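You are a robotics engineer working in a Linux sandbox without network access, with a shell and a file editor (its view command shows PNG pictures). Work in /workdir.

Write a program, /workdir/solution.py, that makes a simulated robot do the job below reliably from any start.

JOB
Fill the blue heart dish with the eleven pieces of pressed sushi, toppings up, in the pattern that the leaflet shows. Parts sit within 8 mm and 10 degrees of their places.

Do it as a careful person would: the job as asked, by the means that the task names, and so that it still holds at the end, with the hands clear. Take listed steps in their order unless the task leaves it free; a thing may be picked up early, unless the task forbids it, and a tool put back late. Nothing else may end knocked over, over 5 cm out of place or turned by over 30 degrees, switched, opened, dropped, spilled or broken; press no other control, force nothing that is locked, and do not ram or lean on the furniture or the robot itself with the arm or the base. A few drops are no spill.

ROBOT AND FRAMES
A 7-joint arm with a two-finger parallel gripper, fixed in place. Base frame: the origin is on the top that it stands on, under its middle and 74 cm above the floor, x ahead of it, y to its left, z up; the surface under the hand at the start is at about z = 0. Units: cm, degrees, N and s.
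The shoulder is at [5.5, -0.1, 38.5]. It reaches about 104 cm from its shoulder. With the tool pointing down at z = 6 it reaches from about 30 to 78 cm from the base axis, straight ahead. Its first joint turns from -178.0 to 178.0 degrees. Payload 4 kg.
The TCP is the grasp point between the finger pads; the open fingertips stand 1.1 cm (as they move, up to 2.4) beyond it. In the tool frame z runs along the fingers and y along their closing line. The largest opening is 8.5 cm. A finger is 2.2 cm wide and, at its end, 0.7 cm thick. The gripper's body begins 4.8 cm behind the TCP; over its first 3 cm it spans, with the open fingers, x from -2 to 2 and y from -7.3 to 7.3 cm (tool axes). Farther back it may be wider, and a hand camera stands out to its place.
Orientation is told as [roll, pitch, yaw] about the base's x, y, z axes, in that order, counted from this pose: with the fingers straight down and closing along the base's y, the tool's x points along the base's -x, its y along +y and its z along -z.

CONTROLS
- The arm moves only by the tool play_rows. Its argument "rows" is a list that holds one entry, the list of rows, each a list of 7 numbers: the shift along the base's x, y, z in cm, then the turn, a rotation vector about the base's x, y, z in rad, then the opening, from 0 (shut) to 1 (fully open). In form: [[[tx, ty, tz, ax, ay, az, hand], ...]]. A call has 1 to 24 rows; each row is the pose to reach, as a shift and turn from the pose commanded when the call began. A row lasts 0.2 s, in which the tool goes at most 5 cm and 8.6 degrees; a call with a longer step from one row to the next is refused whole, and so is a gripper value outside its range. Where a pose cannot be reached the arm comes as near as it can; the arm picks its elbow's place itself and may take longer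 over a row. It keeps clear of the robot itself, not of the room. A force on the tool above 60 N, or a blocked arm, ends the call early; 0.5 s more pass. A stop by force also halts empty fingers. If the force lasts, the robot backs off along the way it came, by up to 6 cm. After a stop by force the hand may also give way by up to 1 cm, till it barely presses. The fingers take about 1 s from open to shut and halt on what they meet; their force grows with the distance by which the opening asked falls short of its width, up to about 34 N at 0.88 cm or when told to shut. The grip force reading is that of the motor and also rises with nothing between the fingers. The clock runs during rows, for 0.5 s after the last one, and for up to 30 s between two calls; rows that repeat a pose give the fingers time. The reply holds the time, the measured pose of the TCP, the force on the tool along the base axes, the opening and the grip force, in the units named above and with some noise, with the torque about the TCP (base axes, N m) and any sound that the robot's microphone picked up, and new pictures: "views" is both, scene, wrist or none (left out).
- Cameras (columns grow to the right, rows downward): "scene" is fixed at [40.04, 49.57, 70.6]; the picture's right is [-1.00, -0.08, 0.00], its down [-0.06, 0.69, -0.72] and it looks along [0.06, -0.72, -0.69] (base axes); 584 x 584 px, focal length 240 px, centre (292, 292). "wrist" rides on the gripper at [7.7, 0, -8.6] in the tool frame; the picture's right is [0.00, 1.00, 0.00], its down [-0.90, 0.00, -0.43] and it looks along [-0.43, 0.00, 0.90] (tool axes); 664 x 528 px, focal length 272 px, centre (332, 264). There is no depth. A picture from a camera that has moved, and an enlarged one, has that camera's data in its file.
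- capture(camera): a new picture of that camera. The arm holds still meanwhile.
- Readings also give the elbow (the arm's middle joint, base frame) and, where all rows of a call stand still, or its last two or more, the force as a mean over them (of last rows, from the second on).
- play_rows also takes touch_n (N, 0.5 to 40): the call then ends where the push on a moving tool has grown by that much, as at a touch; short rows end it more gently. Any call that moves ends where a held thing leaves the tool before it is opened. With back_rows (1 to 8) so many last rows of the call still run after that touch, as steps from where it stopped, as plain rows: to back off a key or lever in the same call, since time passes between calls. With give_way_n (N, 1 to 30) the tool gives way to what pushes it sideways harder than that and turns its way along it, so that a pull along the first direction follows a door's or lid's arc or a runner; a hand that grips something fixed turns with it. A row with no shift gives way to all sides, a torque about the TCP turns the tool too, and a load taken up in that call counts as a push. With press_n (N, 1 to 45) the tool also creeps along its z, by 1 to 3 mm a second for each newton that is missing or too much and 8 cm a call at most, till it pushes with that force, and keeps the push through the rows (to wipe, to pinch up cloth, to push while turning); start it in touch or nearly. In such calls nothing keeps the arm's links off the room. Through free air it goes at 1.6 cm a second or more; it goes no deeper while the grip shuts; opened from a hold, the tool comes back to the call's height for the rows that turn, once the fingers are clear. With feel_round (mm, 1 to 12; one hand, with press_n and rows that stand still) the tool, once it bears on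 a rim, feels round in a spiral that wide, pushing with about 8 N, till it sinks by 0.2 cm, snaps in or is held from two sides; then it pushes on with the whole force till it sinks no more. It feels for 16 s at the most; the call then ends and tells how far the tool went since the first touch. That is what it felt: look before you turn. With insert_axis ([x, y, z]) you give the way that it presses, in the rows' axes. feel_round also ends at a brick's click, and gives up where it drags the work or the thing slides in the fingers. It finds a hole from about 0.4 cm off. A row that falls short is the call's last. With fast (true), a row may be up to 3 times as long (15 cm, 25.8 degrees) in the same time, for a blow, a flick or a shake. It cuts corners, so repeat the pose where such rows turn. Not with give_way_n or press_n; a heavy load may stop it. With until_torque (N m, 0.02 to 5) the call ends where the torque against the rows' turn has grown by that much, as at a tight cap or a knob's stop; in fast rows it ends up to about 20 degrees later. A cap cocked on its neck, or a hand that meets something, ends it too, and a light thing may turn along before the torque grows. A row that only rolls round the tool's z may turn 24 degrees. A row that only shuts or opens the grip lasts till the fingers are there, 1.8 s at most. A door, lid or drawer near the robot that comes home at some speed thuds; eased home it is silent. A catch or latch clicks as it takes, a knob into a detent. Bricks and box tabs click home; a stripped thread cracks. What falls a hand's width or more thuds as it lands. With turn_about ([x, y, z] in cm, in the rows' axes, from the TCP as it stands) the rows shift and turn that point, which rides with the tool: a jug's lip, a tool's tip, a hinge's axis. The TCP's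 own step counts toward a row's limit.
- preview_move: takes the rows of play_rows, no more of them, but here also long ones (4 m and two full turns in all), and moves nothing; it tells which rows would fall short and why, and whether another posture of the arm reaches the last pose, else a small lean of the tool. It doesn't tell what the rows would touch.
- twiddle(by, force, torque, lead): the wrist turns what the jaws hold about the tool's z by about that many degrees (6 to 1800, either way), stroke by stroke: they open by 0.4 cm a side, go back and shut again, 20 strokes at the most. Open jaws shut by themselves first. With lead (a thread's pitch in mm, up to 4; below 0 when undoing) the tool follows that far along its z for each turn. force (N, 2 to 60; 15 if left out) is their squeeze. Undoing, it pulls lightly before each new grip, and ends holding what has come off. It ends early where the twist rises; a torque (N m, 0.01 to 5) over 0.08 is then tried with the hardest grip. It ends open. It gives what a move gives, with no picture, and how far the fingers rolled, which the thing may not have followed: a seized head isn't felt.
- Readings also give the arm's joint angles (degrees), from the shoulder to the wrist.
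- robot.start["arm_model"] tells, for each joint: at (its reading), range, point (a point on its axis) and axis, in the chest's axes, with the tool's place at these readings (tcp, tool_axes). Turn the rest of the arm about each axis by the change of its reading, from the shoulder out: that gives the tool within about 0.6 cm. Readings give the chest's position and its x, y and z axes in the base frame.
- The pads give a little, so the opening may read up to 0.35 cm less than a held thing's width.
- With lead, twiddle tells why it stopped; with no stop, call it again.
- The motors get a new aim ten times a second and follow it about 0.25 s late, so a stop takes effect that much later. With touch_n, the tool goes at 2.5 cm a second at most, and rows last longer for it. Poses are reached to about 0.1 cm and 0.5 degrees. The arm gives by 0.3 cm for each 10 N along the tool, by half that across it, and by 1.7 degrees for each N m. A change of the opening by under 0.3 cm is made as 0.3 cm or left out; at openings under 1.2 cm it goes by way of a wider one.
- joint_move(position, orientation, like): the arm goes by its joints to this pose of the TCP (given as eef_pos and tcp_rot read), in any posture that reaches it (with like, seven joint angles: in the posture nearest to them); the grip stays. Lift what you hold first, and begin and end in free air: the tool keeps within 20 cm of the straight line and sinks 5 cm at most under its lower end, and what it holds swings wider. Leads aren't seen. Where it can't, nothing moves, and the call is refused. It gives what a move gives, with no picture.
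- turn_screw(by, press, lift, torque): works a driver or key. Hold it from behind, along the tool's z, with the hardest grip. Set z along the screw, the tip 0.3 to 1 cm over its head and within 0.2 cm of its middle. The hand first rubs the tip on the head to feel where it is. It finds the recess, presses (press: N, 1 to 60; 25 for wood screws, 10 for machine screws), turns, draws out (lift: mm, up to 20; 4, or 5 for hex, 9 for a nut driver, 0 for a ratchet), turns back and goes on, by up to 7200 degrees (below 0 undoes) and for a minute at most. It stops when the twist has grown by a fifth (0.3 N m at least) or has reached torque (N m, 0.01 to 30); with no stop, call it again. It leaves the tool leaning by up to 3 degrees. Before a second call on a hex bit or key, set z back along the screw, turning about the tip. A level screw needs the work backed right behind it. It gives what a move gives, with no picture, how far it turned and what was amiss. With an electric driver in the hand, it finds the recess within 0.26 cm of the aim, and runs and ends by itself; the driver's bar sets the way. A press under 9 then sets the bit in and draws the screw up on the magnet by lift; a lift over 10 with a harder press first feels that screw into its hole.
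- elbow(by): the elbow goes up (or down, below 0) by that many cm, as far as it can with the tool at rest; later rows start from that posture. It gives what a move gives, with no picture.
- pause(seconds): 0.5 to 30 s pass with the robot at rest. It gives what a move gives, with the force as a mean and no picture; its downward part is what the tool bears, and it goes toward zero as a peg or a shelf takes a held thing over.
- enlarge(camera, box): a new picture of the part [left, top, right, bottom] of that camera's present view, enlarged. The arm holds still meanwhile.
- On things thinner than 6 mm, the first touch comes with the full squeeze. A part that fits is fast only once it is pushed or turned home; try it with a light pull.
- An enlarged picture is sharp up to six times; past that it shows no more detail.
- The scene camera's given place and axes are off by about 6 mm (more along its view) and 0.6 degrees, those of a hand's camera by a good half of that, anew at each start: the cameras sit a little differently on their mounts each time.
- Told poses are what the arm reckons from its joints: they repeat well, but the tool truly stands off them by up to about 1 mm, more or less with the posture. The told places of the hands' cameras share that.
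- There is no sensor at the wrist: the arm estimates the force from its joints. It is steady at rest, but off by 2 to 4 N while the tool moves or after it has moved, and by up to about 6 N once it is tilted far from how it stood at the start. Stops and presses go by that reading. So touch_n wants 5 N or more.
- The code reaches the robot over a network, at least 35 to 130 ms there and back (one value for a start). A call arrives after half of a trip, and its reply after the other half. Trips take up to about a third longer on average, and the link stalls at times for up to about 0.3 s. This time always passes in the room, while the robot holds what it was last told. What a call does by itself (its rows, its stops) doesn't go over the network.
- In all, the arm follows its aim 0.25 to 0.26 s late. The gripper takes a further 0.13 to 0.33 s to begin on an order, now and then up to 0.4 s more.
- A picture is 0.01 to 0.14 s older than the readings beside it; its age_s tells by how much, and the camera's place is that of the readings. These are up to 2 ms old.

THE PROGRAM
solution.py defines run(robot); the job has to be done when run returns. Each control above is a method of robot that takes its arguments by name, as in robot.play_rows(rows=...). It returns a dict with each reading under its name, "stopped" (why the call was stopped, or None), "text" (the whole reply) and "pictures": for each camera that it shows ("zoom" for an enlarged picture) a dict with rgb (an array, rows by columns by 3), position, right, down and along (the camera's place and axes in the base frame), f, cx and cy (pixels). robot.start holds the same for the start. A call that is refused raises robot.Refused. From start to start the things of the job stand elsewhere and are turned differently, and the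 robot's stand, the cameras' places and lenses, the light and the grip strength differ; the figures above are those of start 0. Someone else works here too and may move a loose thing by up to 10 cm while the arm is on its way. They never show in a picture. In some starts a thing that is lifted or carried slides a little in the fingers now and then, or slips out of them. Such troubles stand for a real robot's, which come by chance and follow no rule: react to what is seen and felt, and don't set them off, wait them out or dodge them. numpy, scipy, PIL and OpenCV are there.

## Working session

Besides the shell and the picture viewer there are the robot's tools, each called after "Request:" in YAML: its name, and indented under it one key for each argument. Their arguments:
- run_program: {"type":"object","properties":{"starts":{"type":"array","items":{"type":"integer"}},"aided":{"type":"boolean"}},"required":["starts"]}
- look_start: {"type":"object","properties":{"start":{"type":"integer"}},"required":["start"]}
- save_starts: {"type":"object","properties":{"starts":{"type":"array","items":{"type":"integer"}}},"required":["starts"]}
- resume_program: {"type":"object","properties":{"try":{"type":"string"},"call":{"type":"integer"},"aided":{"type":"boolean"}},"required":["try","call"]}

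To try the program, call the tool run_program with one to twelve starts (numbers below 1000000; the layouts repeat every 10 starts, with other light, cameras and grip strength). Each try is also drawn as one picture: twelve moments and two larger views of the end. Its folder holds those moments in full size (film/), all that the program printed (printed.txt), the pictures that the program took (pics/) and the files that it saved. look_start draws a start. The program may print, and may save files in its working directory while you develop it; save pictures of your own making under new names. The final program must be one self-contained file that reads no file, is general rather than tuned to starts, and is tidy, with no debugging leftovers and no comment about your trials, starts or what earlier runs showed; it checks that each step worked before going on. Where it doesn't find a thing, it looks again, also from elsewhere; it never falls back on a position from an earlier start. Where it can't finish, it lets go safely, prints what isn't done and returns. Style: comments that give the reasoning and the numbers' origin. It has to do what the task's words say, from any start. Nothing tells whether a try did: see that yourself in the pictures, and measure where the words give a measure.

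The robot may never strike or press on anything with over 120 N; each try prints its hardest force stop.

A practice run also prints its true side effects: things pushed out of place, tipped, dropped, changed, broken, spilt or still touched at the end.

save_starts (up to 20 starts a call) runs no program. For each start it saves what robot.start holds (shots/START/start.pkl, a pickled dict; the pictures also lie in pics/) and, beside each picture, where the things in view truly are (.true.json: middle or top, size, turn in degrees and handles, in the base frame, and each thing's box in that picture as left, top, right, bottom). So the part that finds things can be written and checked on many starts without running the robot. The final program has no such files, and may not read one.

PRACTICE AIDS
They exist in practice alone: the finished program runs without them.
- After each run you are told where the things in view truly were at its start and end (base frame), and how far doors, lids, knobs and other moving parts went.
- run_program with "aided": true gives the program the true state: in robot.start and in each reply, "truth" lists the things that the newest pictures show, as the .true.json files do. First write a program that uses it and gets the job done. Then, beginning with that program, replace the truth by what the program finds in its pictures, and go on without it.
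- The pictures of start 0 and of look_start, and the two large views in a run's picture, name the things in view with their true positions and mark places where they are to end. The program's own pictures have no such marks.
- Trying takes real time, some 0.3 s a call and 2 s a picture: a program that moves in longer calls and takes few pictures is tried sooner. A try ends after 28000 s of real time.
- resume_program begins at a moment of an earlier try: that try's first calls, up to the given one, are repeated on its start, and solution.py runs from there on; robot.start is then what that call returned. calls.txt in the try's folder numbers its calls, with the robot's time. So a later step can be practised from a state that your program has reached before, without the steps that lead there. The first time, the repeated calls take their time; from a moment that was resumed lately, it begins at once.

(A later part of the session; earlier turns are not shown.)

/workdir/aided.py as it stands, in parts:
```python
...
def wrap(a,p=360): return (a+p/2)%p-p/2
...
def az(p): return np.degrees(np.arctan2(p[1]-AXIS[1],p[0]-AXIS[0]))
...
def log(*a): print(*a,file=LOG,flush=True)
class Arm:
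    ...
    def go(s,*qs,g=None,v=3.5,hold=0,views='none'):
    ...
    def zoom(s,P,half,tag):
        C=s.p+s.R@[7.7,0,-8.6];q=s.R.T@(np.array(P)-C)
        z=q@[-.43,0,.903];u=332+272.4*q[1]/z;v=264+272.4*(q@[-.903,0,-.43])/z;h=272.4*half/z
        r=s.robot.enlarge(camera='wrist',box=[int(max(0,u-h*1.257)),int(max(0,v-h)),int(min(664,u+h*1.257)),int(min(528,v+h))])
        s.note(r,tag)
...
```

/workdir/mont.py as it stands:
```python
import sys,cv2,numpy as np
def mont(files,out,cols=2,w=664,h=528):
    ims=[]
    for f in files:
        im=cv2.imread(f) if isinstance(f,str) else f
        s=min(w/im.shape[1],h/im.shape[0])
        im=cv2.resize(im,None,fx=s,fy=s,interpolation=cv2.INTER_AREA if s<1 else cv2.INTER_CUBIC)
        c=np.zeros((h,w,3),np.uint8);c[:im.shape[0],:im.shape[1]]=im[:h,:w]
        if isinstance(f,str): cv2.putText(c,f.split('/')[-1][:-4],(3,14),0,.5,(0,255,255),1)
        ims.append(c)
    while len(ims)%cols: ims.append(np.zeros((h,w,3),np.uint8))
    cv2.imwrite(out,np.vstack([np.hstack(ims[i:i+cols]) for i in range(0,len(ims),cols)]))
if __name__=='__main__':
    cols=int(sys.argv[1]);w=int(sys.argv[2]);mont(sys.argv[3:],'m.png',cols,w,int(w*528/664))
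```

Request:
run_program:
  starts: [0,2,3,4,5,6,7,8,9]
  aided: true

```text
start 0: the program ran to its end; ended at 196 s after 126 calls; force stops 0; side effects: mo tuna broken; picture: runs/007_start0/film.png
truly, at the start (base frame, cm): heart dish middle [31.1, -9.9, 1.1], turned -120.0 degrees; salmon sushi fan middle [51.5, -3.1, 1.6], turned -125.0 degrees; salmon sushi fan middle [7.8, -23.4, 1.6], turned -58.0 degrees; tuna sushi fan middle [10.5, -42.2, 1.6], turned -138.0 degrees; tuna sushi fan middle [47.8, 15.4, 1.6], turned -40.0 degrees; cucumber sushi bar middle [46.0, 3.5, 1.6], turned -131.0 degrees; cucumber sushi bar middle [1.1, -31.6, 1.6], turned -52.0 degrees; radish sushi square middle [58.8, 4.5, 1.6], turned -127.0 degrees; radish sushi square middle [18.2, -35.2, 1.6], turned -144.0 degrees; egg sushi square middle [40.1, 8.4, 1.6], turned -145.0 degrees; egg sushi square middle [12.5, -29.7, 1.6], turned -126.0 degrees; nori sushi square middle [53.5, 10.2, 1.6], turned -132.0 degrees; brown sushi tray middle [9.0, -32.6, 0.7], turned -138.0 degrees; sushi heart leaflet middle [47.1, -32.4, 13.3], turned -136.0 degrees
truly, at the end (base frame, cm): heart dish middle [31.1, -9.9, 1.1], turned -120.0 degrees; salmon sushi fan middle [30.0, -17.5, 2.0], turned -164.0 degrees; salmon sushi fan middle [37.0, -5.1, 2.0], turned 17.0 degrees; tuna sushi fan middle [38.4, -10.0, 2.0], turned -74.0 degrees; tuna sushi fan middle [45.8, 11.2, 1.6], turned -43.0 degrees; cucumber sushi bar middle [27.7, -12.2, 2.0], turned 104.0 degrees; cucumber sushi bar middle [31.4, -5.9, 2.0], turned 14.0 degrees; radish sushi square middle [34.6, -11.9, 2.0], turned -75.0 degrees; radish sushi square middle [26.4, -7.2, 2.0], turned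 -75.0 degrees; egg sushi square middle [31.3, -12.8, 2.0], turned -165.0 degrees; egg sushi square middle [33.7, -8.6, 2.0], turned -75.0 degrees; nori sushi square middle [30.4, -9.5, 2.0], turned -165.0 degrees; sushi heart leaflet middle [47.1, -32.4, 13.3], turned -136.0 degrees; steel sushi tray middle [49.4, 6.4, 0.7], turned -135.0 degrees; brown sushi tray middle [9.0, -32.6, 0.7], turned -138.0 degrees

start 2: the program ran to its end; ended at 198 s after 133 calls; force stops 0; side effects: mo cucumber broken; mo egg broken; mo nori broken; picture: runs/007_start2/film.png
truly, at the start (base frame, cm): heart dish middle [33.8, -6.7, 1.1], turned -128.0 degrees; salmon sushi fan middle [58.1, 4.0, 1.6], turned -123.0 degrees; salmon sushi fan middle [16.6, -15.1, 1.6], turned -57.0 degrees; tuna sushi fan middle [19.4, -34.0, 1.6], turned -137.0 degrees; tuna sushi fan middle [53.7, 22.4, 1.6], turned -38.0 degrees; cucumber sushi bar middle [52.4, 10.4, 1.6], turned -129.0 degrees; cucumber sushi bar middle [9.9, -23.4, 1.6], turned -51.0 degrees; radish sushi square middle [65.1, 11.9, 1.6], turned -125.0 degrees; radish sushi square middle [27.0, -26.9, 1.6], turned -143.0 degrees; egg sushi square middle [46.3, 15.1, 1.6], turned -143.0 degrees; egg sushi square middle [21.3, -21.5, 1.6], turned -125.0 degrees; nori sushi square middle [59.5, 17.4, 1.6], turned -130.0 degrees; sushi heart leaflet middle [57.6, -21.4, 13.3], turned -134.0 degrees; brown sushi tray middle [17.8, -24.3, 0.7], turned -137.0 degrees
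truly, at the end (base frame, cm): heart dish middle [33.8, -6.7, 1.1], turned -128.0 degrees; salmon sushi fan middle [31.7, -13.9, 2.0], turned -172.0 degrees; salmon sushi fan middle [40.1, -2.9, 2.0], turned 7.0 degrees; tuna sushi fan middle [19.4, -34.2, 1.6], turned -137.0 degrees; tuna sushi fan middle [41.0, -7.8, 2.0], turned -81.0 degrees; cucumber sushi bar middle [30.1, -8.5, 2.0], turned 97.0 degrees; cucumber sushi bar middle [34.5, -3.0, 2.0], turned 6.0 degrees; radish sushi square middle [37.2, -10.9, 2.3], turned -175.0 degrees; radish sushi square middle [29.5, -3.5, 2.0], turned -84.0 degrees; egg sushi square middle [33.5, -9.6, 2.0], turned -173.0 degrees; egg sushi square middle [35.7, -5.7, 3.7], turned -112.0 degrees; nori sushi square middle [36.3, -6.7, 1.6], turned 176.0 degrees; brown sushi tray middle [17.8, -24.3, 0.7], turned -137.0 degrees; sushi heart leaflet middle [57.6, -21.4, 13.3], turned -134.0 degrees; steel sushi tray middle [55.7, 13.5, 0.7], turned -133.0 degrees

start 3: the program ran to its end; ended at 193 s after 133 calls; force stops 0; side effects: mo salmon broken; mo cucumber broken; picture: runs/007_start3/film.png
truly, at the start (base frame, cm): heart dish middle [34.4, -5.0, 1.1], turned -141.0 degrees; salmon sushi fan middle [55.7, 4.5, 1.6], turned -130.0 degrees; salmon sushi fan middle [14.3, -16.1, 1.6], turned -54.0 degrees; tuna sushi fan middle [18.2, -34.7, 1.6], turned -134.0 degrees; tuna sushi fan middle [53.7, 23.3, 1.6], turned -45.0 degrees; cucumber sushi bar middle [50.8, 11.6, 1.6], turned -136.0 degrees; cucumber sushi bar middle [8.1, -24.7, 1.6], turned -48.0 degrees; radish sushi square middle [63.6, 11.5, 1.6], turned -132.0 degrees; radish sushi square middle [25.4, -27.3, 1.6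], turned -140.0 degrees; egg sushi square middle [45.4, 17.0, 1.6], turned -150.0 degrees; egg sushi square middle [19.4, -22.1, 1.6], turned -122.0 degrees; nori sushi square middle [58.8, 17.7, 1.6], turned -137.0 degrees; sushi heart leaflet middle [58.6, -20.4, 13.3], turned -136.0 degrees; brown sushi tray middle [16.1, -25.2, 0.7], turned -134.0 degrees
truly, at the end (base frame, cm): heart dish middle [34.4, -5.0, 1.1], turned -141.0 degrees; salmon sushi fan middle [30.8, -11.6, 2.0], turned 175.0 degrees; salmon sushi fan middle [41.5, -2.6, 2.0], turned -7.0 degrees; tuna sushi fan middle [41.1, -7.7, 2.0], turned -97.0 degrees; tuna sushi fan middle [35.7, -12.0, 2.0], turned -98.0 degrees; cucumber sushi bar middle [30.4, -5.8, 2.0], turned 84.0 degrees; cucumber sushi bar middle [36.0, -1.3, 2.0], turned -6.0 degrees; radish sushi square middle [37.1, -8.1, 2.0], turned 174.0 degrees; radish sushi square middle [31.0, -0.8, 2.0], turned -96.0 degrees; egg sushi square middle [33.6, -7.8, 2.0], turned 174.0 degrees; egg sushi square middle [37.3, -4.7, 2.0], turned -96.0 degrees; nori sushi square middle [33.9, -4.3, 2.0], turned 174.0 degrees; brown sushi tray middle [16.1, -25.2, 0.7], turned -134.0 degrees; sushi heart leaflet middle [58.6, -20.4, 13.3], turned -136.0 degrees; steel sushi tray middle [54.5, 14.3, 0.7], turned -140.0 degrees

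start 4: the program ran to its end; ended at 188 s after 126 calls; force stops 0; side effects: mo tuna broken; mo radish broken; mo egg broken; mo egg broken; picture: runs/007_start4/film.png
truly, at the start (base frame, cm): heart dish middle [37.5, -6.1, 1.1], turned -112.0 degrees; salmon sushi fan middle [56.5, 4.5, 1.6], turned -127.0 degrees; salmon sushi fan middle [16.7, -14.5, 1.6], turned -52.0 degrees; tuna sushi fan middle [21.1, -33.0, 1.6], turned -132.0 degrees; tuna sushi fan middle [53.6, 23.1, 1.6], turned -42.0 degrees; cucumber sushi bar middle [51.3, 11.3, 1.6], turned -133.0 degrees; cucumber sushi bar middle [10.8, -23.3, 1.6], turned -46.0 degrees; radish sushi square middle [64.1, 11.7, 1.6], turned -129.0 degrees; radish sushi square middle [28.2, -25.3, 1.6], turned -138.0 degrees; egg sushi square middle [45.6, 16.5, 1.6], turned -147.0 degrees; egg sushi square middle [22.0, -20.4, 1.6], turned -120.0 degrees; nori sushi square middle [59.0, 17.7, 1.6], turned -134.0 degrees; sushi heart leaflet middle [55.1, -22.5, 13.3], turned -135.0 degrees; steel sushi tray middle [54.8, 14.1, 0.7], turned -137.0 degrees
truly, at the end (base frame, cm): heart dish middle [37.5, -6.1, 1.1], turned -112.0 degrees; salmon sushi fan middle [37.6, -13.6, 2.0], turned -159.0 degrees; salmon sushi fan middle [42.7, -0.6, 2.0], turned 24.0 degrees; tuna sushi fan middle [44.7, -5.0, 2.0], turned -69.0 degrees; tuna sushi fan middle [42.0, -11.7, 2.0], turned -68.0 degrees; cucumber sushi bar middle [34.4, -8.8, 2.0], turned 113.0 degrees; cucumber sushi bar middle [37.1, -2.1, 2.0], turned 22.0 degrees; radish sushi square middle [41.4, -7.6, 2.0], turned -158.0 degrees; radish sushi square middle [28.2, -25.3, 1.6], turned -138.0 degrees; egg sushi square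 middle [45.6, 16.5, 1.6], turned -147.0 degrees; egg sushi square middle [22.0, -20.3, 1.6], turned -120.0 degrees; nori sushi square middle [36.7, -5.8, 2.0], turned -157.0 degrees; sushi heart leaflet middle [55.1, -22.5, 13.3], turned -135.0 degrees; brown sushi tray middle [18.7, -23.5, 0.7], turned -132.0 degrees; steel sushi tray middle [54.8, 14.1, 0.7], turned -137.0 degrees

start 5: the program ran to its end; ended at 182 s after 129 calls; force stops 0; side effects: none; picture: runs/007_start5/film.png
truly, at the start (base frame, cm): heart dish middle [35.1, -8.5, 1.1], turned -131.0 degrees; salmon sushi fan middle [56.3, 4.2, 1.6], turned -128.0 degrees; salmon sushi fan middle [16.2, -15.7, 1.6], turned -55.0 degrees; tuna sushi fan middle [19.6, -34.4, 1.6], turned -135.0 degrees; tuna sushi fan middle [53.6, 22.9, 1.6], turned -43.0 degrees; cucumber sushi bar middle [51.2, 11.1, 1.6], turned -134.0 degrees; cucumber sushi bar middle [9.8, -24.2, 1.6], turned -49.0 degrees; radish sushi square middle [64.0, 11.4, 1.6], turned -130.0 degrees; radish sushi square middle [27.0, -27.1, 1.6], turned -141.0 degrees; egg sushi square middle [45.5, 16.4, 1.6], turned -148.0 degrees; egg sushi square middle [21.1, -21.9, 1.6], turned -123.0 degrees; nori sushi square middle [59.0, 17.4, 1.6], turned -135.0 degrees; sushi heart leaflet middle [55.1, -22.5, 13.3], turned -135.0 degrees; steel sushi tray middle [54.8, 13.9, 0.7], turned -138.0 degrees
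truly, at the end (base frame, cm): heart dish middle [35.1, -8.5, 1.1], turned -131.0 degrees; salmon sushi fan middle [32.7, -15.7, 2.0], turned -177.0 degrees; salmon sushi fan middle [41.8, -5.0, 2.0], turned 4.0 degrees; tuna sushi fan middle [42.3, -10.0, 2.0], turned -86.0 degrees; tuna sushi fan middle [37.7, -15.3, 2.0], turned -85.0 degrees; cucumber sushi bar middle [31.4, -10.1, 2.0], turned 94.0 degrees; cucumber sushi bar middle [36.2, -4.6, 2.0], turned 4.0 degrees; radish sushi square middle [38.2, -11.1, 2.0], turned -176.0 degrees; radish sushi square middle [31.1, -5.0, 2.0], turned -87.0 degrees; egg sushi square middle [34.8, -11.4, 2.0], turned -176.0 degrees; egg sushi square middle [38.0, -7.6, 2.0], turned -86.0 degrees; nori sushi square middle [34.6, -8.0, 2.0], turned -176.0 degrees; brown sushi tray middle [17.7, -24.8, 0.7], turned -135.0 degrees; sushi heart leaflet middle [55.1, -22.5, 13.3], turned -135.0 degrees; steel sushi tray middle [54.8, 13.9, 0.7], turned -138.0 degrees

start 6: the program ran to its end; ended at 187 s after 130 calls; force stops 0; side effects: none; picture: runs/007_start6/film.png
truly, at the start (base frame, cm): heart dish middle [32.7, -5.2, 1.1], turned -131.0 degrees; salmon sushi fan middle [57.1, 4.4, 1.6], turned -127.0 degrees; salmon sushi fan middle [15.0, -16.1, 1.6], turned -56.0 degrees; tuna sushi fan middle [18.1, -34.8, 1.6], turned -136.0 degrees; tuna sushi fan middle [54.1, 23.0, 1.6], turned -42.0 degrees; cucumber sushi bar middle [51.9, 11.2, 1.6], turned -133.0 degrees; cucumber sushi bar middle [8.4, -24.4, 1.6], turned -50.0 degrees; radish sushi square middle [64.6, 11.7, 1.6], turned -129.0 degrees; radish sushi square middle [25.6, -27.7, 1.6], turned -142.0 degrees; egg sushi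 square middle [46.1, 16.3, 1.6], turned -147.0 degrees; egg sushi square middle [19.8, -22.3, 1.6], turned -124.0 degrees; nori sushi square middle [59.5, 17.6, 1.6], turned -134.0 degrees; sushi heart leaflet middle [56.7, -21.2, 13.3], turned -136.0 degrees; brown sushi tray middle [16.3, -25.2, 0.7], turned -136.0 degrees
truly, at the end (base frame, cm): heart dish middle [32.6, -5.2, 1.1], turned -131.0 degrees; salmon sushi fan middle [30.2, -12.4, 2.0], turned -175.0 degrees; salmon sushi fan middle [39.2, -1.6, 2.0], turned 8.0 degrees; tuna sushi fan middle [39.7, -6.7, 2.0], turned -88.0 degrees; tuna sushi fan middle [35.1, -11.9, 2.0], turned -86.0 degrees; cucumber sushi bar middle [28.9, -6.7, 2.0], turned 94.0 degrees; cucumber sushi bar middle [33.3, -1.4, 2.0], turned 5.0 degrees; radish sushi square middle [35.6, -7.9, 2.0], turned -176.0 degrees; radish sushi square middle [28.5, -2.0, 2.0], turned -86.0 degrees; egg sushi square middle [32.3, -8.1, 2.0], turned -176.0 degrees; egg sushi square middle [35.9, -4.3, 2.4], turned -86.0 degrees; nori sushi square middle [32.0, -4.9, 2.0], turned 177.0 degrees; brown sushi tray middle [16.3, -25.2, 0.7], turned -136.0 degrees; sushi heart leaflet middle [56.7, -21.2, 13.3], turned -136.0 degrees; steel sushi tray middle [55.4, 14.0, 0.7], turned -137.0 degrees

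start 7: the program ran to its end; ended at 189 s after 126 calls; force stops 0; side effects: mo nori broken; picture: runs/007_start7/film.png
truly, at the start (base frame, cm): heart dish middle [35.9, -4.5, 1.1], turned -135.0 degrees; salmon sushi fan middle [56.0, 5.1, 1.6], turned -131.0 degrees; salmon sushi fan middle [13.0, -16.6, 1.6], turned -48.0 degrees; tuna sushi fan middle [18.8, -34.7, 1.6], turned -128.0 degrees; tuna sushi fan middle [54.2, 23.9, 1.6], turned -46.0 degrees; cucumber sushi bar middle [51.2, 12.2, 1.6], turned -137.0 degrees; cucumber sushi bar middle [7.8, -25.9, 1.6], turned -42.0 degrees; radish sushi square middle [64.0, 11.9, 1.6], turned -133.0 degrees; radish sushi square middle [25.2, -26.6, 1.6], turned -134.0 degrees; egg sushi square middle [45.8, 17.7, 1.6], turned -151.0 degrees; egg sushi square middle [18.7, -22.1, 1.6], turned -116.0 degrees; nori sushi square middle [59.2, 18.1, 1.6], turned -138.0 degrees; brown sushi tray middle [15.7, -25.5, 0.7], turned -128.0 degrees; sushi heart leaflet middle [55.5, -23.1, 13.3], turned -134.0 degrees
truly, at the end (base frame, cm): heart dish middle [35.9, -4.5, 1.1], turned -135.0 degrees; salmon sushi fan middle [33.0, -11.4, 2.0], turned -179.0 degrees; salmon sushi fan middle [42.9, -1.6, 2.0], turned -2.0 degrees; tuna sushi fan middle [42.9, -6.5, 2.0], turned -90.0 degrees; tuna sushi fan middle [52.0, 22.5, 1.5], turned -43.0 degrees; cucumber sushi bar middle [32.0, -5.8, 2.0], turned 89.0 degrees; cucumber sushi bar middle [37.2, -0.6, 2.0], turned 0.0 degrees; radish sushi square middle [38.8, -7.3, 2.0], turned -180.0 degrees; radish sushi square middle [32.0, -0.7, 2.0], turned -90.0 degrees; egg sushi square middle [35.3, -7.3, 2.0], turned -180.0 degrees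; egg sushi square middle [38.8, -4.0, 2.0], turned -90.0 degrees; nori sushi square middle [35.4, -4.0, 2.0], turned -179.0 degrees; sushi heart leaflet middle [55.5, -23.1, 13.3], turned -134.0 degrees; brown sushi tray middle [15.7, -25.5, 0.7], turned -128.0 degrees; steel sushi tray middle [54.9, 14.8, 0.7], turned -141.0 degrees

start 8: the program ran to its end; ended at 184 s after 129 calls; force stops 0; side effects: none; picture: runs/007_start8/film.png
truly, at the start (base frame, cm): heart dish middle [35.8, -5.2, 1.1], turned -163.0 degrees; salmon sushi fan middle [55.9, 4.1, 1.6], turned -127.0 degrees; salmon sushi fan middle [15.7, -16.3, 1.6], turned -57.0 degrees; tuna sushi fan middle [18.7, -35.1, 1.6], turned -137.0 degrees; tuna sushi fan middle [52.8, 22.7, 1.6], turned -42.0 degrees; cucumber sushi bar middle [50.6, 10.9, 1.6], turned -133.0 degrees; cucumber sushi bar middle [9.1, -24.7, 1.6], turned -51.0 degrees; radish sushi square middle [63.4, 11.4, 1.6], turned -129.0 degrees; radish sushi square middle [26.3, -28.0, 1.6], turned -143.0 degrees; egg sushi square middle [44.9, 16.0, 1.6], turned -147.0 degrees; egg sushi square middle [20.5, -22.6, 1.6], turned -125.0 degrees; nori sushi square middle [58.3, 17.3, 1.6], turned -134.0 degrees; steel sushi tray middle [54.1, 13.7, 0.7], turned -137.0 degrees; napkin middle [68.4, 31.4, 2.3], its own corners [[67.9, 29.7, 0.1], [76.0, 26.1, 0.2], [65.6, 36.9, 5.3], [64.8, 41.1, 0.1]], 15% lying open; sushi heart leaflet middle [59.0, -21.7, 13.3], turned -135.0 degrees
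truly, at the end (base frame, cm): heart dish middle [35.8, -5.2, 1.1], turned -163.0 degrees; salmon sushi fan middle [30.0, -10.0, 2.0], turned 153.0 degrees; salmon sushi fan middle [43.3, -5.8, 2.0], turned -28.0 degrees; tuna sushi fan middle [41.1, -10.2, 2.0], turned -117.0 degrees; tuna sushi fan middle [34.4, -12.4, 2.0], turned -117.0 degrees; cucumber sushi bar middle [38.8, -2.3, 2.0], turned 152.0 degrees; cucumber sushi bar middle [31.8, -4.5, 2.0], turned 62.0 degrees; radish sushi square middle [37.0, -9.0, 2.0], turned 152.0 degrees; radish sushi square middle [34.2, 0.0, 2.0], turned -118.0 degrees; egg sushi square middle [34.0, -7.5, 2.0], turned 151.0 degrees; egg sushi square middle [38.6, -6.1, 2.0], turned -118.0 degrees; nori sushi square middle [35.6, -4.4, 2.0], turned 154.0 degrees; brown sushi tray middle [17.0, -25.5, 0.7], turned -137.0 degrees; sushi heart leaflet middle [59.0, -21.7, 13.3], turned -135.0 degrees; steel sushi tray middle [54.1, 13.7, 0.7], turned -137.0 degrees

start 9: the program ran to its end; ended at 185 s after 128 calls; force stops 0; side effects: mo tuna broken; mo cucumber broken; picture: runs/007_start9/film.png
truly, at the start (base frame, cm): heart dish middle [37.2, -5.1, 1.1], turned -130.0 degrees; salmon sushi fan middle [56.3, 4.3, 1.6], turned -130.0 degrees; salmon sushi fan middle [14.8, -15.5, 1.6], turned -56.0 degrees; tuna sushi fan middle [18.0, -34.2, 1.6], turned -136.0 degrees; tuna sushi fan middle [54.2, 23.1, 1.6], turned -45.0 degrees; cucumber sushi bar middle [51.4, 11.3, 1.6], turned -136.0 degrees; cucumber sushi bar middle [8.3, -23.9, 1.6], turned -50.0 degrees; radish sushi square middle [64.2, 11.3, 1.6], turned -132.0 degrees; radish sushi square middle [25.5, -27.1, 1.6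], turned -142.0 degrees; egg sushi square middle [45.9, 16.8, 1.6], turned -150.0 degrees; egg sushi square middle [19.7, -21.7, 1.6], turned -124.0 degrees; nori sushi square middle [59.4, 17.4, 1.6], turned -137.0 degrees; sushi heart leaflet middle [55.6, -23.5, 13.3], turned -136.0 degrees; brown sushi tray middle [16.2, -24.6, 0.7], turned -136.0 degrees
truly, at the end (base frame, cm): heart dish middle [37.2, -5.1, 1.1], turned -130.0 degrees; salmon sushi fan middle [34.9, -12.2, 2.0], turned -173.0 degrees; salmon sushi fan middle [43.9, -1.5, 2.0], turned 3.0 degrees; tuna sushi fan middle [44.2, -6.5, 2.0], turned -86.0 degrees; tuna sushi fan middle [39.8, -11.9, 2.0], turned -84.0 degrees; cucumber sushi bar middle [51.4, 11.4, 1.6], turned -136.0 degrees; cucumber sushi bar middle [38.2, -1.1, 2.0], turned 5.0 degrees; radish sushi square middle [40.2, -7.6, 2.0], turned -175.0 degrees; radish sushi square middle [33.1, -1.6, 2.0], turned -84.0 degrees; egg sushi square middle [36.8, -8.0, 2.0], turned -175.0 degrees; egg sushi square middle [39.9, -4.3, 2.0], turned -85.0 degrees; nori sushi square middle [36.6, -4.5, 2.0], turned -176.0 degrees; sushi heart leaflet middle [55.6, -23.5, 13.3], turned -136.0 degrees; brown sushi tray middle [16.2, -24.6, 0.7], turned -136.0 degrees; steel sushi tray middle [55.0, 14.0, 0.7], turned -140.0 degrees
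```

```bash
cd /workdir; for s in 0 3 4 7 9; do echo "== $s"; sed 's/np.float64//g; s/array//g; s/stopped in row//; s/; the commanded pose is now the measured one//; s/the held thing left the tool/LEFT/' runs/007_start$s/log.txt | grep -v force | awk '/^[a-z]/{printf "\n%s %s %s p%s:",$1,$2,$3,$NF;next} /grip/{printf " g %s %s",$2,$3;next} /hover/{printf " h %s %s",$2,$3; sub(/.*\] \(/,""); printf " %s",$0; next} {printf " %s",substr($0,1,170)}' | tr -s ' '; echo; done
```

```text
== 0

salmon [51.5, -3.1, p0: g 4.0 3.3 h 3.96 2.2 ([ 0.14, -0.15]), (-0.24), 4.0, 1) placed [0.06 0.02] 1.0 0 [0.8, 3.1]
salmon [7.8, -23.4, p4: g 3.96 2.8 h 3.96 2.9 ([-0.07, -0.06]), (0.03), 0.0, 0) placed [-0.06 -0.06] 2.0 0 [0.8, 3.1]
tuna [47.8, 15.4, p0: g 3.96 9.0 STOP 57.8 6: LEFT 3.87 0.0 h 3.92 0.2 ([10.94, 27.34]), (-3.74), 32.0, 0) LOST {'name': 'tuna sushi fan', 'centre': [45.8, 11.2, 1.6], 'size': [4.7, 4.7, 2.3], 'yaw': -43.0, 'tilt': 0, 'foot_top_z': [0.4, 2.7]} [{'name': 'tuna sushi fan', 'centre': [10.5, -42.2, 1.6], 'size': [4.7, 4.7, 2.3], 'yaw': -138.0, 'tilt': 0, 'foot_top_z': [0.4, 2.7]}, {'name': 'tuna sushi fan', 'centre
tuna [10.5, -42.2, p0: g 4.05 2.6 h 4.0 2.5 ([0.02, 0.04]), (-0.04), 0.0, 0) placed [-0.03 0.03] 1.0 0 [0.8, 3.1]
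cucumber [46.0, 3.5, p0: g 2.68 2.9 h 2.68 3.1 ([ 0.04, -0.16]), (-0.21), 0.0, 0) placed [0.07 0.02] -1.0 0 [0.8, 3.1]
cucumber [1.1, -31.6, p0: g 2.73 3.4 h 2.68 2.9 ([-0.12, 0.1 ]), (-0.11), 0.0, 0) placed [0.11 0.06] -1.0 0 [0.8, 3.1]
radish [18.2, -35.2, p8: g 2.68 2.8 h 2.68 3.3 ([-0.03, 0.01]), (-0.27), 0.0, 0) placed [-0.01 -0.03] 0.0 0 [0.8, 3.1]
nori [53.5, 10.2, p0: g 2.73 3.4 h 2.68 3.6 ([-0.01, 0. ]), (-0.01), 0.0, 0) placed [-0.01 -0.01] 0.0 0 [0.8, 3.1]
egg [40.1, 8.4, p0: g 2.68 3.0 h 2.68 3.1 ([-0. , 0.02]), (-0.11), 0.0, 0) placed [-0.02 0. ] 0.0 0 [0.8, 3.1]
egg [12.5, -29.7, p0: g 2.68 3.2 h 2.68 3.6 ([-0.03, -0.08]), (-0.11), 0.0, 0) placed [-0.02 -0.02] 0.0 0 [0.8, 3.1]
radish [58.8, 4.5, p0: g 2.68 3.0 h 2.68 3.7 ([-0.01, -0.07]), (-0.01), 0.0, 0) placed [-0.03 -0.01] 0.0 0 [0.8, 3.1]
== 3

salmon [55.7, 4.5, p0: STOP 17.4 3: LEFT 3.96 0.8 g 3.96 0.6 h 3.96 1.2 ([-0.03, -0.06]), (0.06), 1.0, 0) placed [-0.06 0.16] 1.0 0 [0.8, 3.1]
salmon [14.3, -16.1, p14: STOP 33.6 3: LEFT 4.88 0.0 g 3.88 2.4 h 3.88 2.9 ([0.02, 0.1 ]), (-0.06), 0.0, 0) placed [-0.06 -0.39] -1.0 0 [0.8, 3.1]
tuna [53.7, 23.3, p0: g 4.0 2.9 h 4.0 2.2 ([-0.18, -0.13]), (-0.24), -3.0, 1) placed [-0.17 0.01] -2.0 0 [0.8, 3.1]
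tuna [18.2, -34.7, p0: g 4.0 3.2 h 4.0 2.8 ([-0.05, 0.04]), (-0.44), -2.0, 0) placed [-0.03 -0.05] -1.0 0 [0.8, 3.1]
cucumber [50.8, 11.6, p0: STOP 84.2 3: LEFT 2.64 0.1 g 2.68 1.5 h 2.68 0.7 ([ 0.01, -0.05]), (-0.21), 0.0, 1) placed [-0.06 0.01] 0.0 0 [0.8, 3.1]
cucumber [8.1, -24.7, p0: g 2.68 3.1 h 2.68 2.7 ([0.13, 0.05]), (-0.41), 0.0, 1) placed [ 0.05 -0.06] 0.0 0 [0.8, 3.1]
radish [25.4, -27.3, p0: g 2.72 3.4 h 2.72 3.2 ([-0.01, 0.01]), (-0.01), 0.0, 0) placed [-0.01 -0.01] 0.0 0 [0.8, 3.1]
nori [58.8, 17.7, p0: MOVED {'name': 'nori sushi square', 'centre': [56.0, 19.4, 1.6], 'size': [3.1, 3.1, 2.3], 'yaw': -137.0, 'tilt': 0, 'foot_top_z': [0.4, 2.7]} MOVED {'name': 'nori sushi square', 'centre': [52.7, 21.4, 1.6], 'size': [3.1, 3.1, 2.3], 'yaw': -136.0, 'tilt': 0, 'foot_top_z': [0.4, 2.7]} g 2.72 3.5 h 2.72 3.5 ([-0.1 , -0.02]), (-0.01), 0.0, 0) placed [-0.08 -0.01] 0.0 0 [0.8, 3.1]
egg [45.4, 17.0, p0: g 2.72 3.0 h 2.72 2.6 ([-0.04, -0. ]), (-0.61), 0.0, 0) placed [-0. 0.06] 0.0 0 [0.8, 3.1]
egg [19.4, -22.1, p0: g 2.72 2.8 h 2.72 2.8 ([-0.01, 0.04]), (-0.11), 0.0, 0) placed [-0.04 -0.02] 0.0 0 [0.8, 3.1]
radish [63.6, 11.5, p0: g 2.72 2.7 h 2.72 2.5 ([-0.15, 0.05]), (-0.01), 0.0, 0) placed [-0.07 0.14] 0.0 0 [0.8, 3.1]
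== 4

salmon [56.5, 4.5, p0: STOP 18.5 3: LEFT 4.6 0.5 g 3.96 3.3 h 3.96 2.7 ([-0.03, -0.07]), (0.06), -1.0, 0) placed [-0.06 0.21] -2.0 0 [0.8, 3.1]
salmon [16.7, -14.5, p16: g 3.76 5.3 h 3.76 5.6 ([-0.05, 0.06]), (-0.07), 0.0, 0) placed [ 0.24 -0.05] -3.0 0 [0.8, 3.1]
tuna [53.6, 23.1, p0: STOP 53.2 3: LEFT 4.0 1.4 g 3.96 1.3 h 3.96 1.3 ([0.01, 0.05]), (0.06), 0.0, 0) placed [-0.09 -0.07] -1.0 0 [0.8, 3.1]
tuna [21.1, -33.0, p0: g 3.96 2.5 h 3.96 2.7 ([ 0.07, -0.08]), (-0.14), -4.0, 1) placed [-0.22 0.06] -2.0 0 [0.8, 3.1]
cucumber [51.3, 11.3, p0: g 2.59 4.3 h 2.59 4.1 ([-0.01, -0.01]), (-0.11), 0.0, 0) placed [ 0. -0.01] 0.0 0 [0.8, 3.1]
cucumber [10.8, -23.3, p2: g 2.68 3.0 h 2.68 3.1 ([-0.04, 0.11]), (-0.02), 0.0, 0) placed [ 0.06 -0.07] -1.0 0 [0.8, 3.1]
radish [28.2, -25.3, p0: STOP 118.0 3: LEFT 2.64 0.1 g 2.64 0.0 h 2.64 0.0 ([ -4.3 , -21.22]), (-3.71), -71.0, 0) LOST {'name': 'radish sushi square', 'centre': [28.2, -25.3, 1.6], 'size': [3.1, 3.1, 2.3], 'yaw': -138.0, 'tilt': 0, 'foot_top_z': [0.4, 2.7]} [{'name': 'radish sushi square', 'centre': [64.1, 11.7, 1.6], 'size': [3.1, 3.1, 2.3], 'yaw': -129.0, 'tilt': 0, 'foot_top_z': [0.4, 2.7]}, {'name': 'radish sushi square'
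nori [59.0, 17.7, p0: g 2.56 6.3 h 2.56 4.9 ([0.04, 0. ]), (-0.11), 0.0, 0) placed [-0.03 -0.06] 0.0 0 [0.8, 3.1]
egg [45.6, 16.5, p0: STOP 150.2 3: LEFT 2.56 0.1 g 2.56 0.1 h 2.56 0.0 ([-16.11, -11.44]), (-3.71), 37.0, 0) LOST {'name': 'egg sushi square', 'centre': [22.0, -20.4, 1.6], 'size': [3.1, 3.1, 2.3], 'yaw': -120.0, 'tilt': 0, 'foot_top_z': [0.4, 2.7]} [{'name': 'egg sushi square', 'centre': [45.6, 16.5, 1.6], 'size': [3.1, 3.1, 2.3], 'yaw': -147.0, 'tilt': 0, 'foot_top_z': [0.4, 2.7]}, {'name': 'egg sushi square', 'cen
egg [22.0, -20.4, p0: STOP 164.8 3: LEFT 2.59 0.0 g 2.59 0.0 h 2.59 0.2 ([ 5.68, 20.96]), (-3.71), -80.0, 0) LOST {'name': 'egg sushi square', 'centre': [45.6, 16.5, 1.6], 'size': [3.1, 3.1, 2.3], 'yaw': -147.0, 'tilt': 0, 'foot_top_z': [0.4, 2.7]} [{'name': 'egg sushi square', 'centre': [45.6, 16.5, 1.6], 'size': [3.1, 3.1, 2.3], 'yaw': -147.0, 'tilt': 0, 'foot_top_z': [0.4, 2.7]}, {'name': 'egg sushi square', 'cen
radish [64.1, 11.7, p0: g 2.59 5.4 h 2.59 4.8 ([-0.06, 0.02]), (-0.01), 0.0, 0) placed [0.04 0.13] -1.0 0 [0.8, 3.1]
== 7

salmon [56.0, 5.1, p0: g 3.92 3.4 h 3.92 2.8 ([-0.05, 0.1 ]), (-0.04), 0.0, 0) placed [-0.1 0.15] 1.0 0 [0.8, 3.1]
salmon [13.0, -16.6, p14: g 4.0 2.6 h 4.0 2.0 ([0.1 , 0.05]), (-0.06), 0.0, 0) placed [0.15 0. ] -2.0 0 [0.8, 3.1]
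tuna [54.2, 23.9, p0: g 3.92 1.2 h 3.87 0.1 ([-19.12, -23.2 ]), (-3.74), -38.0, 0) LOST {'name': 'tuna sushi fan', 'centre': [18.8, -34.7, 1.6], 'size': [4.7, 4.7, 2.3], 'yaw': -128.0, 'tilt': 0, 'foot_top_z': [0.4, 2.7]} [{'name': 'tuna sushi fan', 'centre': [18.8, -34.7, 1.6], 'size': [4.7, 4.7, 2.3], 'yaw': -128.0, 'tilt': 0, 'foot_top_z': [0.4, 2.7]}, {'name': 'tuna sushi fan', 'centre
tuna [18.8, -34.7, p0: g 3.97 3.6 h 3.97 2.9 ([-0.1 , 0.12]), (0.06), 0.0, 0) placed [-0.02 0. ] 0.0 0 [0.8, 3.1]
cucumber [51.2, 12.2, p0: g 2.69 2.6 h 2.69 3.1 ([0. , 0.17]), (-0.01), 0.0, 0) placed [0.03 0. ] -1.0 0 [0.8, 3.1]
cucumber [7.8, -25.9, p0: g 2.69 3.2 h 2.69 3.1 ([ 0.03, -0. ]), (-0.01), 0.0, 0) placed [0. 0.03] 0.0 0 [0.8, 3.1]
radish [25.2, -26.6, p0: g 2.64 3.3 h 2.64 4.0 ([0.11, 0.09]), (-0.01), 0.0, 0) placed [ 0.01 -0.09] 0.0 0 [0.8, 3.1]
nori [59.2, 18.1, p0: STOP 131.4 3: LEFT 2.56 0.1 g 2.59 0.8 h 2.59 1.0 ([-0.04, 0.04]), (-0.11), 0.0, 0) placed [0.06 0.06] 1.0 0 [0.8, 3.1]
egg [45.8, 17.7, p0: g 2.72 2.9 h 2.72 3.4 ([-0.04, 0.07]), (-0.01), 0.0, 0) placed [-0.07 -0.04] 0.0 0 [0.8, 3.1]
egg [18.7, -22.1, p0: g 2.69 3.9 h 2.69 3.7 ([-0.07, 0.14]), (-0.01), 0.0, 0) placed [0.06 0.03] 0.0 0 [0.8, 3.1]
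radish [64.0, 11.9, p0: g 2.69 3.8 h 2.69 3.6 ([-0.17, 0.07]), (-0.01), 0.0, 0) placed [-0.07 0.03] 0.0 0 [0.8, 3.1]
== 9

salmon [56.3, 4.3, p0: STOP 17.4 3: LEFT 4.4 8.9 g 4.0 2.8 h 4.0 2.8 ([ 0.13, -0.06]), (-0.24), 3.0, 0) placed [-0.13 0.14] 2.0 0 [0.8, 3.1]
salmon [14.8, -15.5, p16: g 3.97 3.0 h 3.97 3.6 ([-0.11, -0.05]), (-0.07), 0.0, 0) placed [ 0.04 -0.11] -2.0 0 [0.8, 3.1]
tuna [54.2, 23.1, p0: STOP 53.5 3: LEFT 3.97 0.6 g 3.97 1.1 h 3.97 1.3 ([0.08, 0.1 ]), (0.16), 1.0, 0) placed [ 0. -0.02] 1.0 0 [0.8, 3.1]
tuna [18.0, -34.2, p0: g 3.97 3.7 h 3.97 2.5 ([0.05, 0.1 ]), (-0.04), 0.0, 0) placed [-0.02 -0.25] -1.0 0 [0.8, 3.1]
cucumber [51.4, 11.3, p0: STOP 85.7 3: LEFT 2.64 0.0 g 2.64 0.1 h 2.64 0.0 ([17.98, 18.1 ]), (-3.71), 129.0, 0) LOST {'name': 'cucumber sushi bar', 'centre': [51.4, 11.4, 1.6], 'size': [6.4, 3.1, 2.3], 'yaw': -136.0, 'tilt': 0, 'foot_top_z': [0.4, 2.7]} [{'name': 'cucumber sushi bar', 'centre': [51.4, 11.4, 1.6], 'size': [6.4, 3.1, 2.3], 'yaw': -136.0, 'tilt': 0, 'foot_top_z': [0.4, 2.7]}, {'name': 'cucumber sushi bar', 
cucumber [8.3, -23.9, p2: g 2.64 3.9 h 2.64 3.3 ([-0.12, 0.1 ]), (-0.02), 0.0, 0) placed [0. 0.08] 0.0 0 [0.8, 3.1]
radish [25.5, -27.1, p0: g 2.64 4.2 h 2.64 4.5 ([-0.07, 0.04]), (-0.11), 0.0, 0) placed [-0.03 0.03] 1.0 0 [0.8, 3.1]
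nori [59.4, 17.4, p0: g 2.73 3.4 h 2.73 3.2 ([ 0.01, -0.01]), (-0.01), 0.0, 0) placed [-0.09 0.02] -1.0 0 [0.8, 3.1]
egg [45.9, 16.8, p0: g 2.73 3.4 h 2.67 3.2 ([0.01, 0.01]), (-0.01), 0.0, 0) placed [-0.02 -0.09] 0.0 0 [0.8, 3.1]
egg [19.7, -21.7, p0: g 2.67 3.7 h 2.67 3.6 ([-0.01, -0.01]), (-0.01), 0.0, 0) placed [-0. -0.11] 0.0 0 [0.8, 3.1]
radish [64.2, 11.3, p0: g 2.67 3.9 h 2.67 3.7 ([-0.01, -0.09]), (-0.01), 0.0, 0) placed [-0.12 -0.1 ] 0.0 0 [0.8, 3.1]
```

```bash
cd /workdir; sed -n '1,/^SL=/p' aided.py | head -n -1 > armlib.py; cat armlib.py > solution.py; cat >> solution.py <<'E'
def run(robot):
    a=Arm(robot)
    a.go([*a.q[:2],max(32,a.q[2]),a.q[3],0]); a.go([40,0,25,0,0])
    def grip(gs,hold=0):
        rows=[[0,0,0,0,0,0,g/8.5] for g in gs]; rows+=[rows[-1]]*hold
        t=a.r['t']; r=a.r=robot.play_rows(rows=[rows]); a.g=gs[-1]
        return '%.2f/%.1f%s(%.1fs)'%(r['finger_gap'],r['grasp_force'],'!' if r['stopped'] else '',r['t']-t)
    S={'direct':[[3.5],[2.6]],'steps':[[3.6,3.28,2.96,2.64]],'stepshold':[[3.6],[3.28],[2.96],[2.64]],'ramp':[list(np.linspace(3.6,2.64,20))],'light':[[3.5],[3.18],[2.86]],'late':[[3.42],[3.1],[2.78]],'fast':[[2.6]]}
    P=[((45.6,16.5,-147),'direct'),((59.0,17.7,-134),'steps'),((64.1,11.7,-129),'stepshold'),((51.3,11.3,-133),'ramp'),((28.2,-25.3,-138),'light'),((22.0,-20.4,-120),'late'),((10.8,-23.3,-46),'fast')]
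    for (x,y,yaw),name in P:
        h=az([x,y])+wrap(yaw-az([x,y]),180 if name in('ramp','fast') else 90)
        a.go([*a.q[:2],9,*a.q[3:]],[x,y,9,h,0],g=4.9); a.go([x,y,4.06,h,0]); a.zoom([x,y,2.4],2.6,name)
        log(name)
        for k in range(6):
            log('  ',*[grip(gs) for gs in S[name]],'|',grip([a.g],3),'|',grip([4.9]))
        a.zoom([x,y,2.4],2.6,name)
    a.go([*a.q[:2],9,*a.q[3:]])
E
```

```text
(no output)
```

Request:
run_program:
  starts: [4]
  aided: true

```text
start 4: the program ran to its end; ended at 289 s after 206 calls; force stops 0; side effects: mo cucumber broken; mo cucumber broken; mo egg broken; mo egg broken; mo nori broken; picture: runs/008_start4/film.png
truly, at the start (base frame, cm): heart dish middle [37.5, -6.1, 1.1], turned -112.0 degrees; salmon sushi fan middle [56.5, 4.5, 1.6], turned -127.0 degrees; salmon sushi fan middle [16.7, -14.5, 1.6], turned -52.0 degrees; tuna sushi fan middle [21.1, -33.0, 1.6], turned -132.0 degrees; tuna sushi fan middle [53.6, 23.1, 1.6], turned -42.0 degrees; cucumber sushi bar middle [51.3, 11.3, 1.6], turned -133.0 degrees; cucumber sushi bar middle [10.8, -23.3, 1.6], turned -46.0 degrees; radish sushi square middle [64.1, 11.7, 1.6], turned -129.0 degrees; radish sushi square middle [28.2, -25.3, 1.6], turned -138.0 degrees; egg sushi square middle [45.6, 16.5, 1.6], turned -147.0 degrees; egg sushi square middle [22.0, -20.4, 1.6], turned -120.0 degrees; nori sushi square middle [59.0, 17.7, 1.6], turned -134.0 degrees; sushi heart leaflet middle [55.1, -22.5, 13.3], turned -135.0 degrees; steel sushi tray middle [54.8, 14.1, 0.7], turned -137.0 degrees
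truly, at the end (base frame, cm): heart dish middle [37.5, -6.1, 1.1], turned -112.0 degrees; salmon sushi fan middle [56.5, 4.5, 1.6], turned -127.0 degrees; salmon sushi fan middle [16.7, -14.5, 1.6], turned -52.0 degrees; tuna sushi fan middle [21.1, -33.0, 1.6], turned -132.0 degrees; tuna sushi fan middle [53.6, 23.1, 1.6], turned -42.0 degrees; cucumber sushi bar middle [51.2, 11.4, 1.6], turned -133.0 degrees; cucumber sushi bar middle [10.7, -23.4, 1.6], turned -46.0 degrees; radish sushi square middle [64.0, 11.8, 1.6], turned -129.0 degrees; radish sushi square middle [28.1, -25.4, 1.6], turned -138.0 degrees; egg sushi square middle [45.6, 16.5, 1.6], turned -147.0 degrees; egg sushi square middle [21.9, -20.4, 1.6], turned -120.0 degrees; nori sushi square middle [59.0, 17.8, 1.6], turned -134.0 degrees; brown sushi tray middle [18.7, -23.5, 0.7], turned -132.0 degrees; sushi heart leaflet middle [55.1, -22.5, 13.3], turned -135.0 degrees
```

```bash
cd /workdir; cat runs/008_start4/log.txt; ls runs/008_start4/pics/*zoom.png | xargs python3 mont.py 8 200
```

```text
direct
   3.52/0.2(1.3s) 2.64/0.1!(2.0s) | 2.64/0.0(1.4s) | 4.96/0.0(1.3s)
   3.55/0.0(1.2s) 2.64/0.1(1.1s) | 2.64/0.1(1.4s) | 4.96/0.0(1.4s)
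   3.55/0.1(1.1s) 2.64/0.2(1.2s) | 2.64/0.1(1.4s) | 4.96/0.0(1.3s)
   3.55/0.0(1.2s) 2.64/0.1(1.0s) | 2.64/0.1(1.3s) | 4.96/0.0(1.4s)
   3.55/0.0(1.2s) 2.64/0.1(1.1s) | 2.64/0.1(1.4s) | 4.96/0.1(1.2s)
   3.55/0.1(1.3s) 2.64/0.0(1.2s) | 2.64/0.0(1.4s) | 4.96/0.0(1.3s)
steps
   2.64/0.1!(2.7s) | 2.64/0.0(1.3s) | 4.96/0.1(1.2s)
   2.59/0.1(1.7s) | 2.59/0.1(1.4s) | 4.92/0.1(1.4s)
   2.68/0.3(1.7s) | 2.68/0.1(1.4s) | 4.88/0.0(1.2s)
   2.68/0.1(2.1s) | 2.68/0.0(1.4s) | 4.88/0.0(1.3s)
   2.68/0.1(1.9s) | 2.68/0.1(1.3s) | 4.88/0.1(1.4s)
   2.64/0.0(1.7s) | 2.64/0.1(1.4s) | 4.92/0.0(1.2s)
stepshold
   3.64/0.1(1.2s) 3.31/0.1(1.3s) 2.95/1.1(1.3s) 2.59/4.9(1.1s) | 2.59/4.4(1.4s) | 4.88/0.1(1.3s)
   3.55/0.0(1.2s) 3.29/0.1(1.3s) 2.28/9.2(1.2s) 2.64/1.6(0.8s) | 2.64/1.1(1.4s) | 4.92/0.1(1.2s)
   3.64/0.1(1.3s) 3.31/0.0(1.3s) 2.92/0.0(1.3s) 2.68/1.3(1.2s) | 2.68/1.1(1.4s) | 4.96/0.1(1.2s)
   3.64/0.0(1.1s) 3.24/0.0(1.3s) 2.95/0.1(1.3s) 2.81/0.1(1.2s) | 2.76/4.0!(0.6s) | 4.92/0.1(1.3s)
   3.60/0.1(1.2s) 3.31/0.2(1.3s) 3.00/0.1(1.3s) 2.64/1.3(1.2s) | 2.64/1.0(1.4s) | 4.92/0.0(1.2s)
   3.64/0.0(1.1s) 3.31/0.0(1.3s) 2.92/0.1(1.3s) 2.68/1.3(1.2s) | 2.68/1.2(1.4s) | 4.96/0.1(1.2s)
ramp
   2.76/2.3(6.0s) | 2.76/2.0(1.4s) | 4.96/0.1(1.4s)
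   3.55/1.1!(6.6s) | 2.68/0.1!(1.4s) | 4.88/0.0(1.4s)
   2.68/0.0(5.0s) | 2.68/0.0(1.3s) | 4.88/0.0(1.4s)
   2.68/0.1(4.9s) | 2.68/0.2(1.4s) | 4.88/0.0(1.2s)
   2.68/0.2(4.9s) | 2.68/0.0(1.4s) | 4.96/0.0(1.1s)
   2.76/0.0(5.0s) | 2.76/0.1(1.4s) | 4.96/0.0(1.4s)
   off [-0.28  0.01 -0.02] t: 174.2|eef_pos: [27.92, -25.29, 8.98]|tcp_rot: [-0.4, -0.6, 132.1]|wrist_force: [2.2, -0.7, 0.7]|torque: [0.09, 0.32, 0.0]|finger_gap: 4.96|grasp_force: 0.1|joint angles: [-53.2, 40.4, -4.8, 127.5, 
light
   3.55/0.2(1.2s) 3.17/0.1(1.3s) 2.76/2.4(1.3s) | 2.76/2.3(1.3s) | 4.96/0.0(1.4s)
   3.55/0.1(1.2s) 3.17/0.1(1.2s) 2.76/2.5(1.3s) | 2.76/2.0(1.4s) | 4.96/0.0(1.3s)
   3.55/0.0(1.2s) 3.17/0.0(1.3s) 2.83/1.2(1.2s) | 2.83/1.8(1.4s) | 4.92/0.0(1.4s)
   3.52/0.1(1.3s) 3.24/0.0(1.3s) 2.88/1.0(1.2s) | 2.88/1.3(1.4s) | 4.96/0.1(1.2s)
   3.55/0.1(1.2s) 3.17/0.2(1.2s) 2.83/1.5(1.3s) | 2.83/1.9(1.4s) | 4.92/0.0(1.2s)
   3.52/0.0(1.1s) 3.19/0.1(1.3s) 2.76/2.5(1.2s) | 2.76/2.2(1.4s) | 4.96/0.1(1.2s)
   off [-0.21  0.01 -0.03] t: 216.1|eef_pos: [21.79, -20.39, 4.03]|tcp_rot: [-0.3, -0.3, 149.8]|wrist_force: [1.6, -0.2, 0.4]|torque: [-0.11, 0.35, 0.0]|finger_gap: 4.96|grasp_force: 0.0|joint angles: [-48.7, 49.4, 5.3, 141.6, 
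late
   3.44/0.2(1.3s) 3.17/0.1(1.2s) 2.81/2.3(1.3s) | 2.81/2.3(1.4s) | 4.88/0.1(1.1s)
   3.40/0.1(1.2s) 3.12/1.2(1.2s) 2.71/3.2(1.0s) | 2.71/3.2(1.4s) | 4.88/0.2(1.1s)
   3.40/0.0(1.4s) 3.12/0.4(1.3s) 2.71/3.1(1.1s) | 2.71/2.8(1.4s) | 4.88/0.0(1.2s)
   3.40/0.0(1.3s) 3.12/0.8(1.3s) 2.81/0.0!(1.8s) | 2.81/0.1(1.4s) | 4.88/0.1(1.3s)
   3.40/0.1(1.2s) 3.08/0.1(1.2s) 2.81/0.1(1.3s) | 2.81/0.0(1.4s) | 4.88/0.1(1.3s)
   3.40/0.0(1.4s) 3.08/0.0(1.3s) 2.81/0.1(1.2s) | 2.81/0.1(1.4s) | 4.88/0.0(1.2s)
   off [-0.17 -0.14 -0.02] t: 257.9|eef_pos: [10.63, -23.44, 8.98]|tcp_rot: [-0.7, -0.4, 134.0]|wrist_force: [1.6, 0.9, 0.8]|torque: [-0.3, 0.11, 0.02]|finger_gap: 4.88|grasp_force: 0.1|joint angles: [-80.1, 38.7, -0.7, 145.0, 
   off [-0.21  0.03  0.02] t: 259.3|eef_pos: [10.59, -23.27, 4.08]|tcp_rot: [-0.3, -0.2, 134.0]|wrist_force: [0.6, -0.2, 1.1]|torque: [0.05, 0.12, 0.11]|finger_gap: 4.88|grasp_force: 0.0|joint angles: [-82.7, 50.7, -4.5, 145.2,
fast
   2.68/3.4(1.5s) | 2.68/3.1(1.3s) | 4.88/0.0(1.4s)
   2.68/3.2(1.4s) | 2.68/3.2(1.4s) | 4.96/0.0(1.3s)
   2.59/0.0!(2.0s) | 2.59/0.1(1.4s) | 4.88/0.1(1.2s)
   2.59/0.0(1.4s) | 2.59/0.0(1.3s) | 4.88/0.0(1.4s)
   2.59/0.0(1.4s) | 2.59/0.1(1.3s) | 4.88/0.0(1.2s)
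   2.59/0.0(1.5s) | 2.59/0.0(1.3s) | 4.88/0.1(1.4s)
   off [-0.24 -0.02 -0.02] t: 288.5|eef_pos: [10.56, -23.32, 8.98]|tcp_rot: [-0.3, -0.1, 134.0]|wrist_force: [1.1, 0.3, 0.3]|torque: [-0.11, 0.13, -0.01]|finger_gap: 4.88|grasp_force: 0.0|joint angles: [-103.2, 44.7, -33.0, 144
```

View /workdir/m.png

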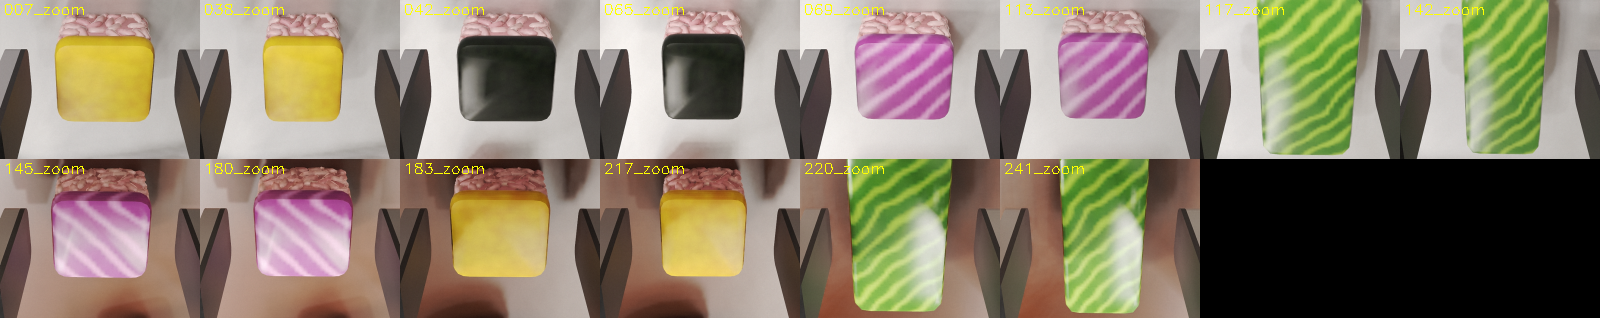

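```bash
cd /workdir; cat armlib.py > solution.py; cat >> solution.py <<'E'
def run(robot):
    a=Arm(robot)
    a.go([*a.q[:2],max(32,a.q[2]),a.q[3],0]); a.go([40,0,25,0,0])
    log(robot.capture(camera='wrist').keys(), robot.pause(seconds=.5).keys())
    def fmt(r):
        t=a.r['t']; a.r=r
        return '%.2f/%.1f%s(%.1f)'%(r['finger_gap'],r['grasp_force'],'!' if r['stopped'] else '',r['t']-t)
    def grip(gs,dz=0):
        return fmt(robot.play_rows(rows=[[[0,0,dz*(k+1),0,0,0,g/8.5] for k,g in enumerate(gs)]]))
    def pause(): return fmt(robot.pause(seconds=.5))
    log('still')
    for k in range(30): grip([3.6]); log(grip([2.9]),pause(),pause())
    log('moving')
    for k in range(30): grip([3.6]); log(grip([2.9],.05*(-1)**k),pause(),pause(),pause())
    log('wide')
    for k in range(30): grip([8.5]); log(grip([2.9]),pause(),pause())
E
```

```text
(no output)
```

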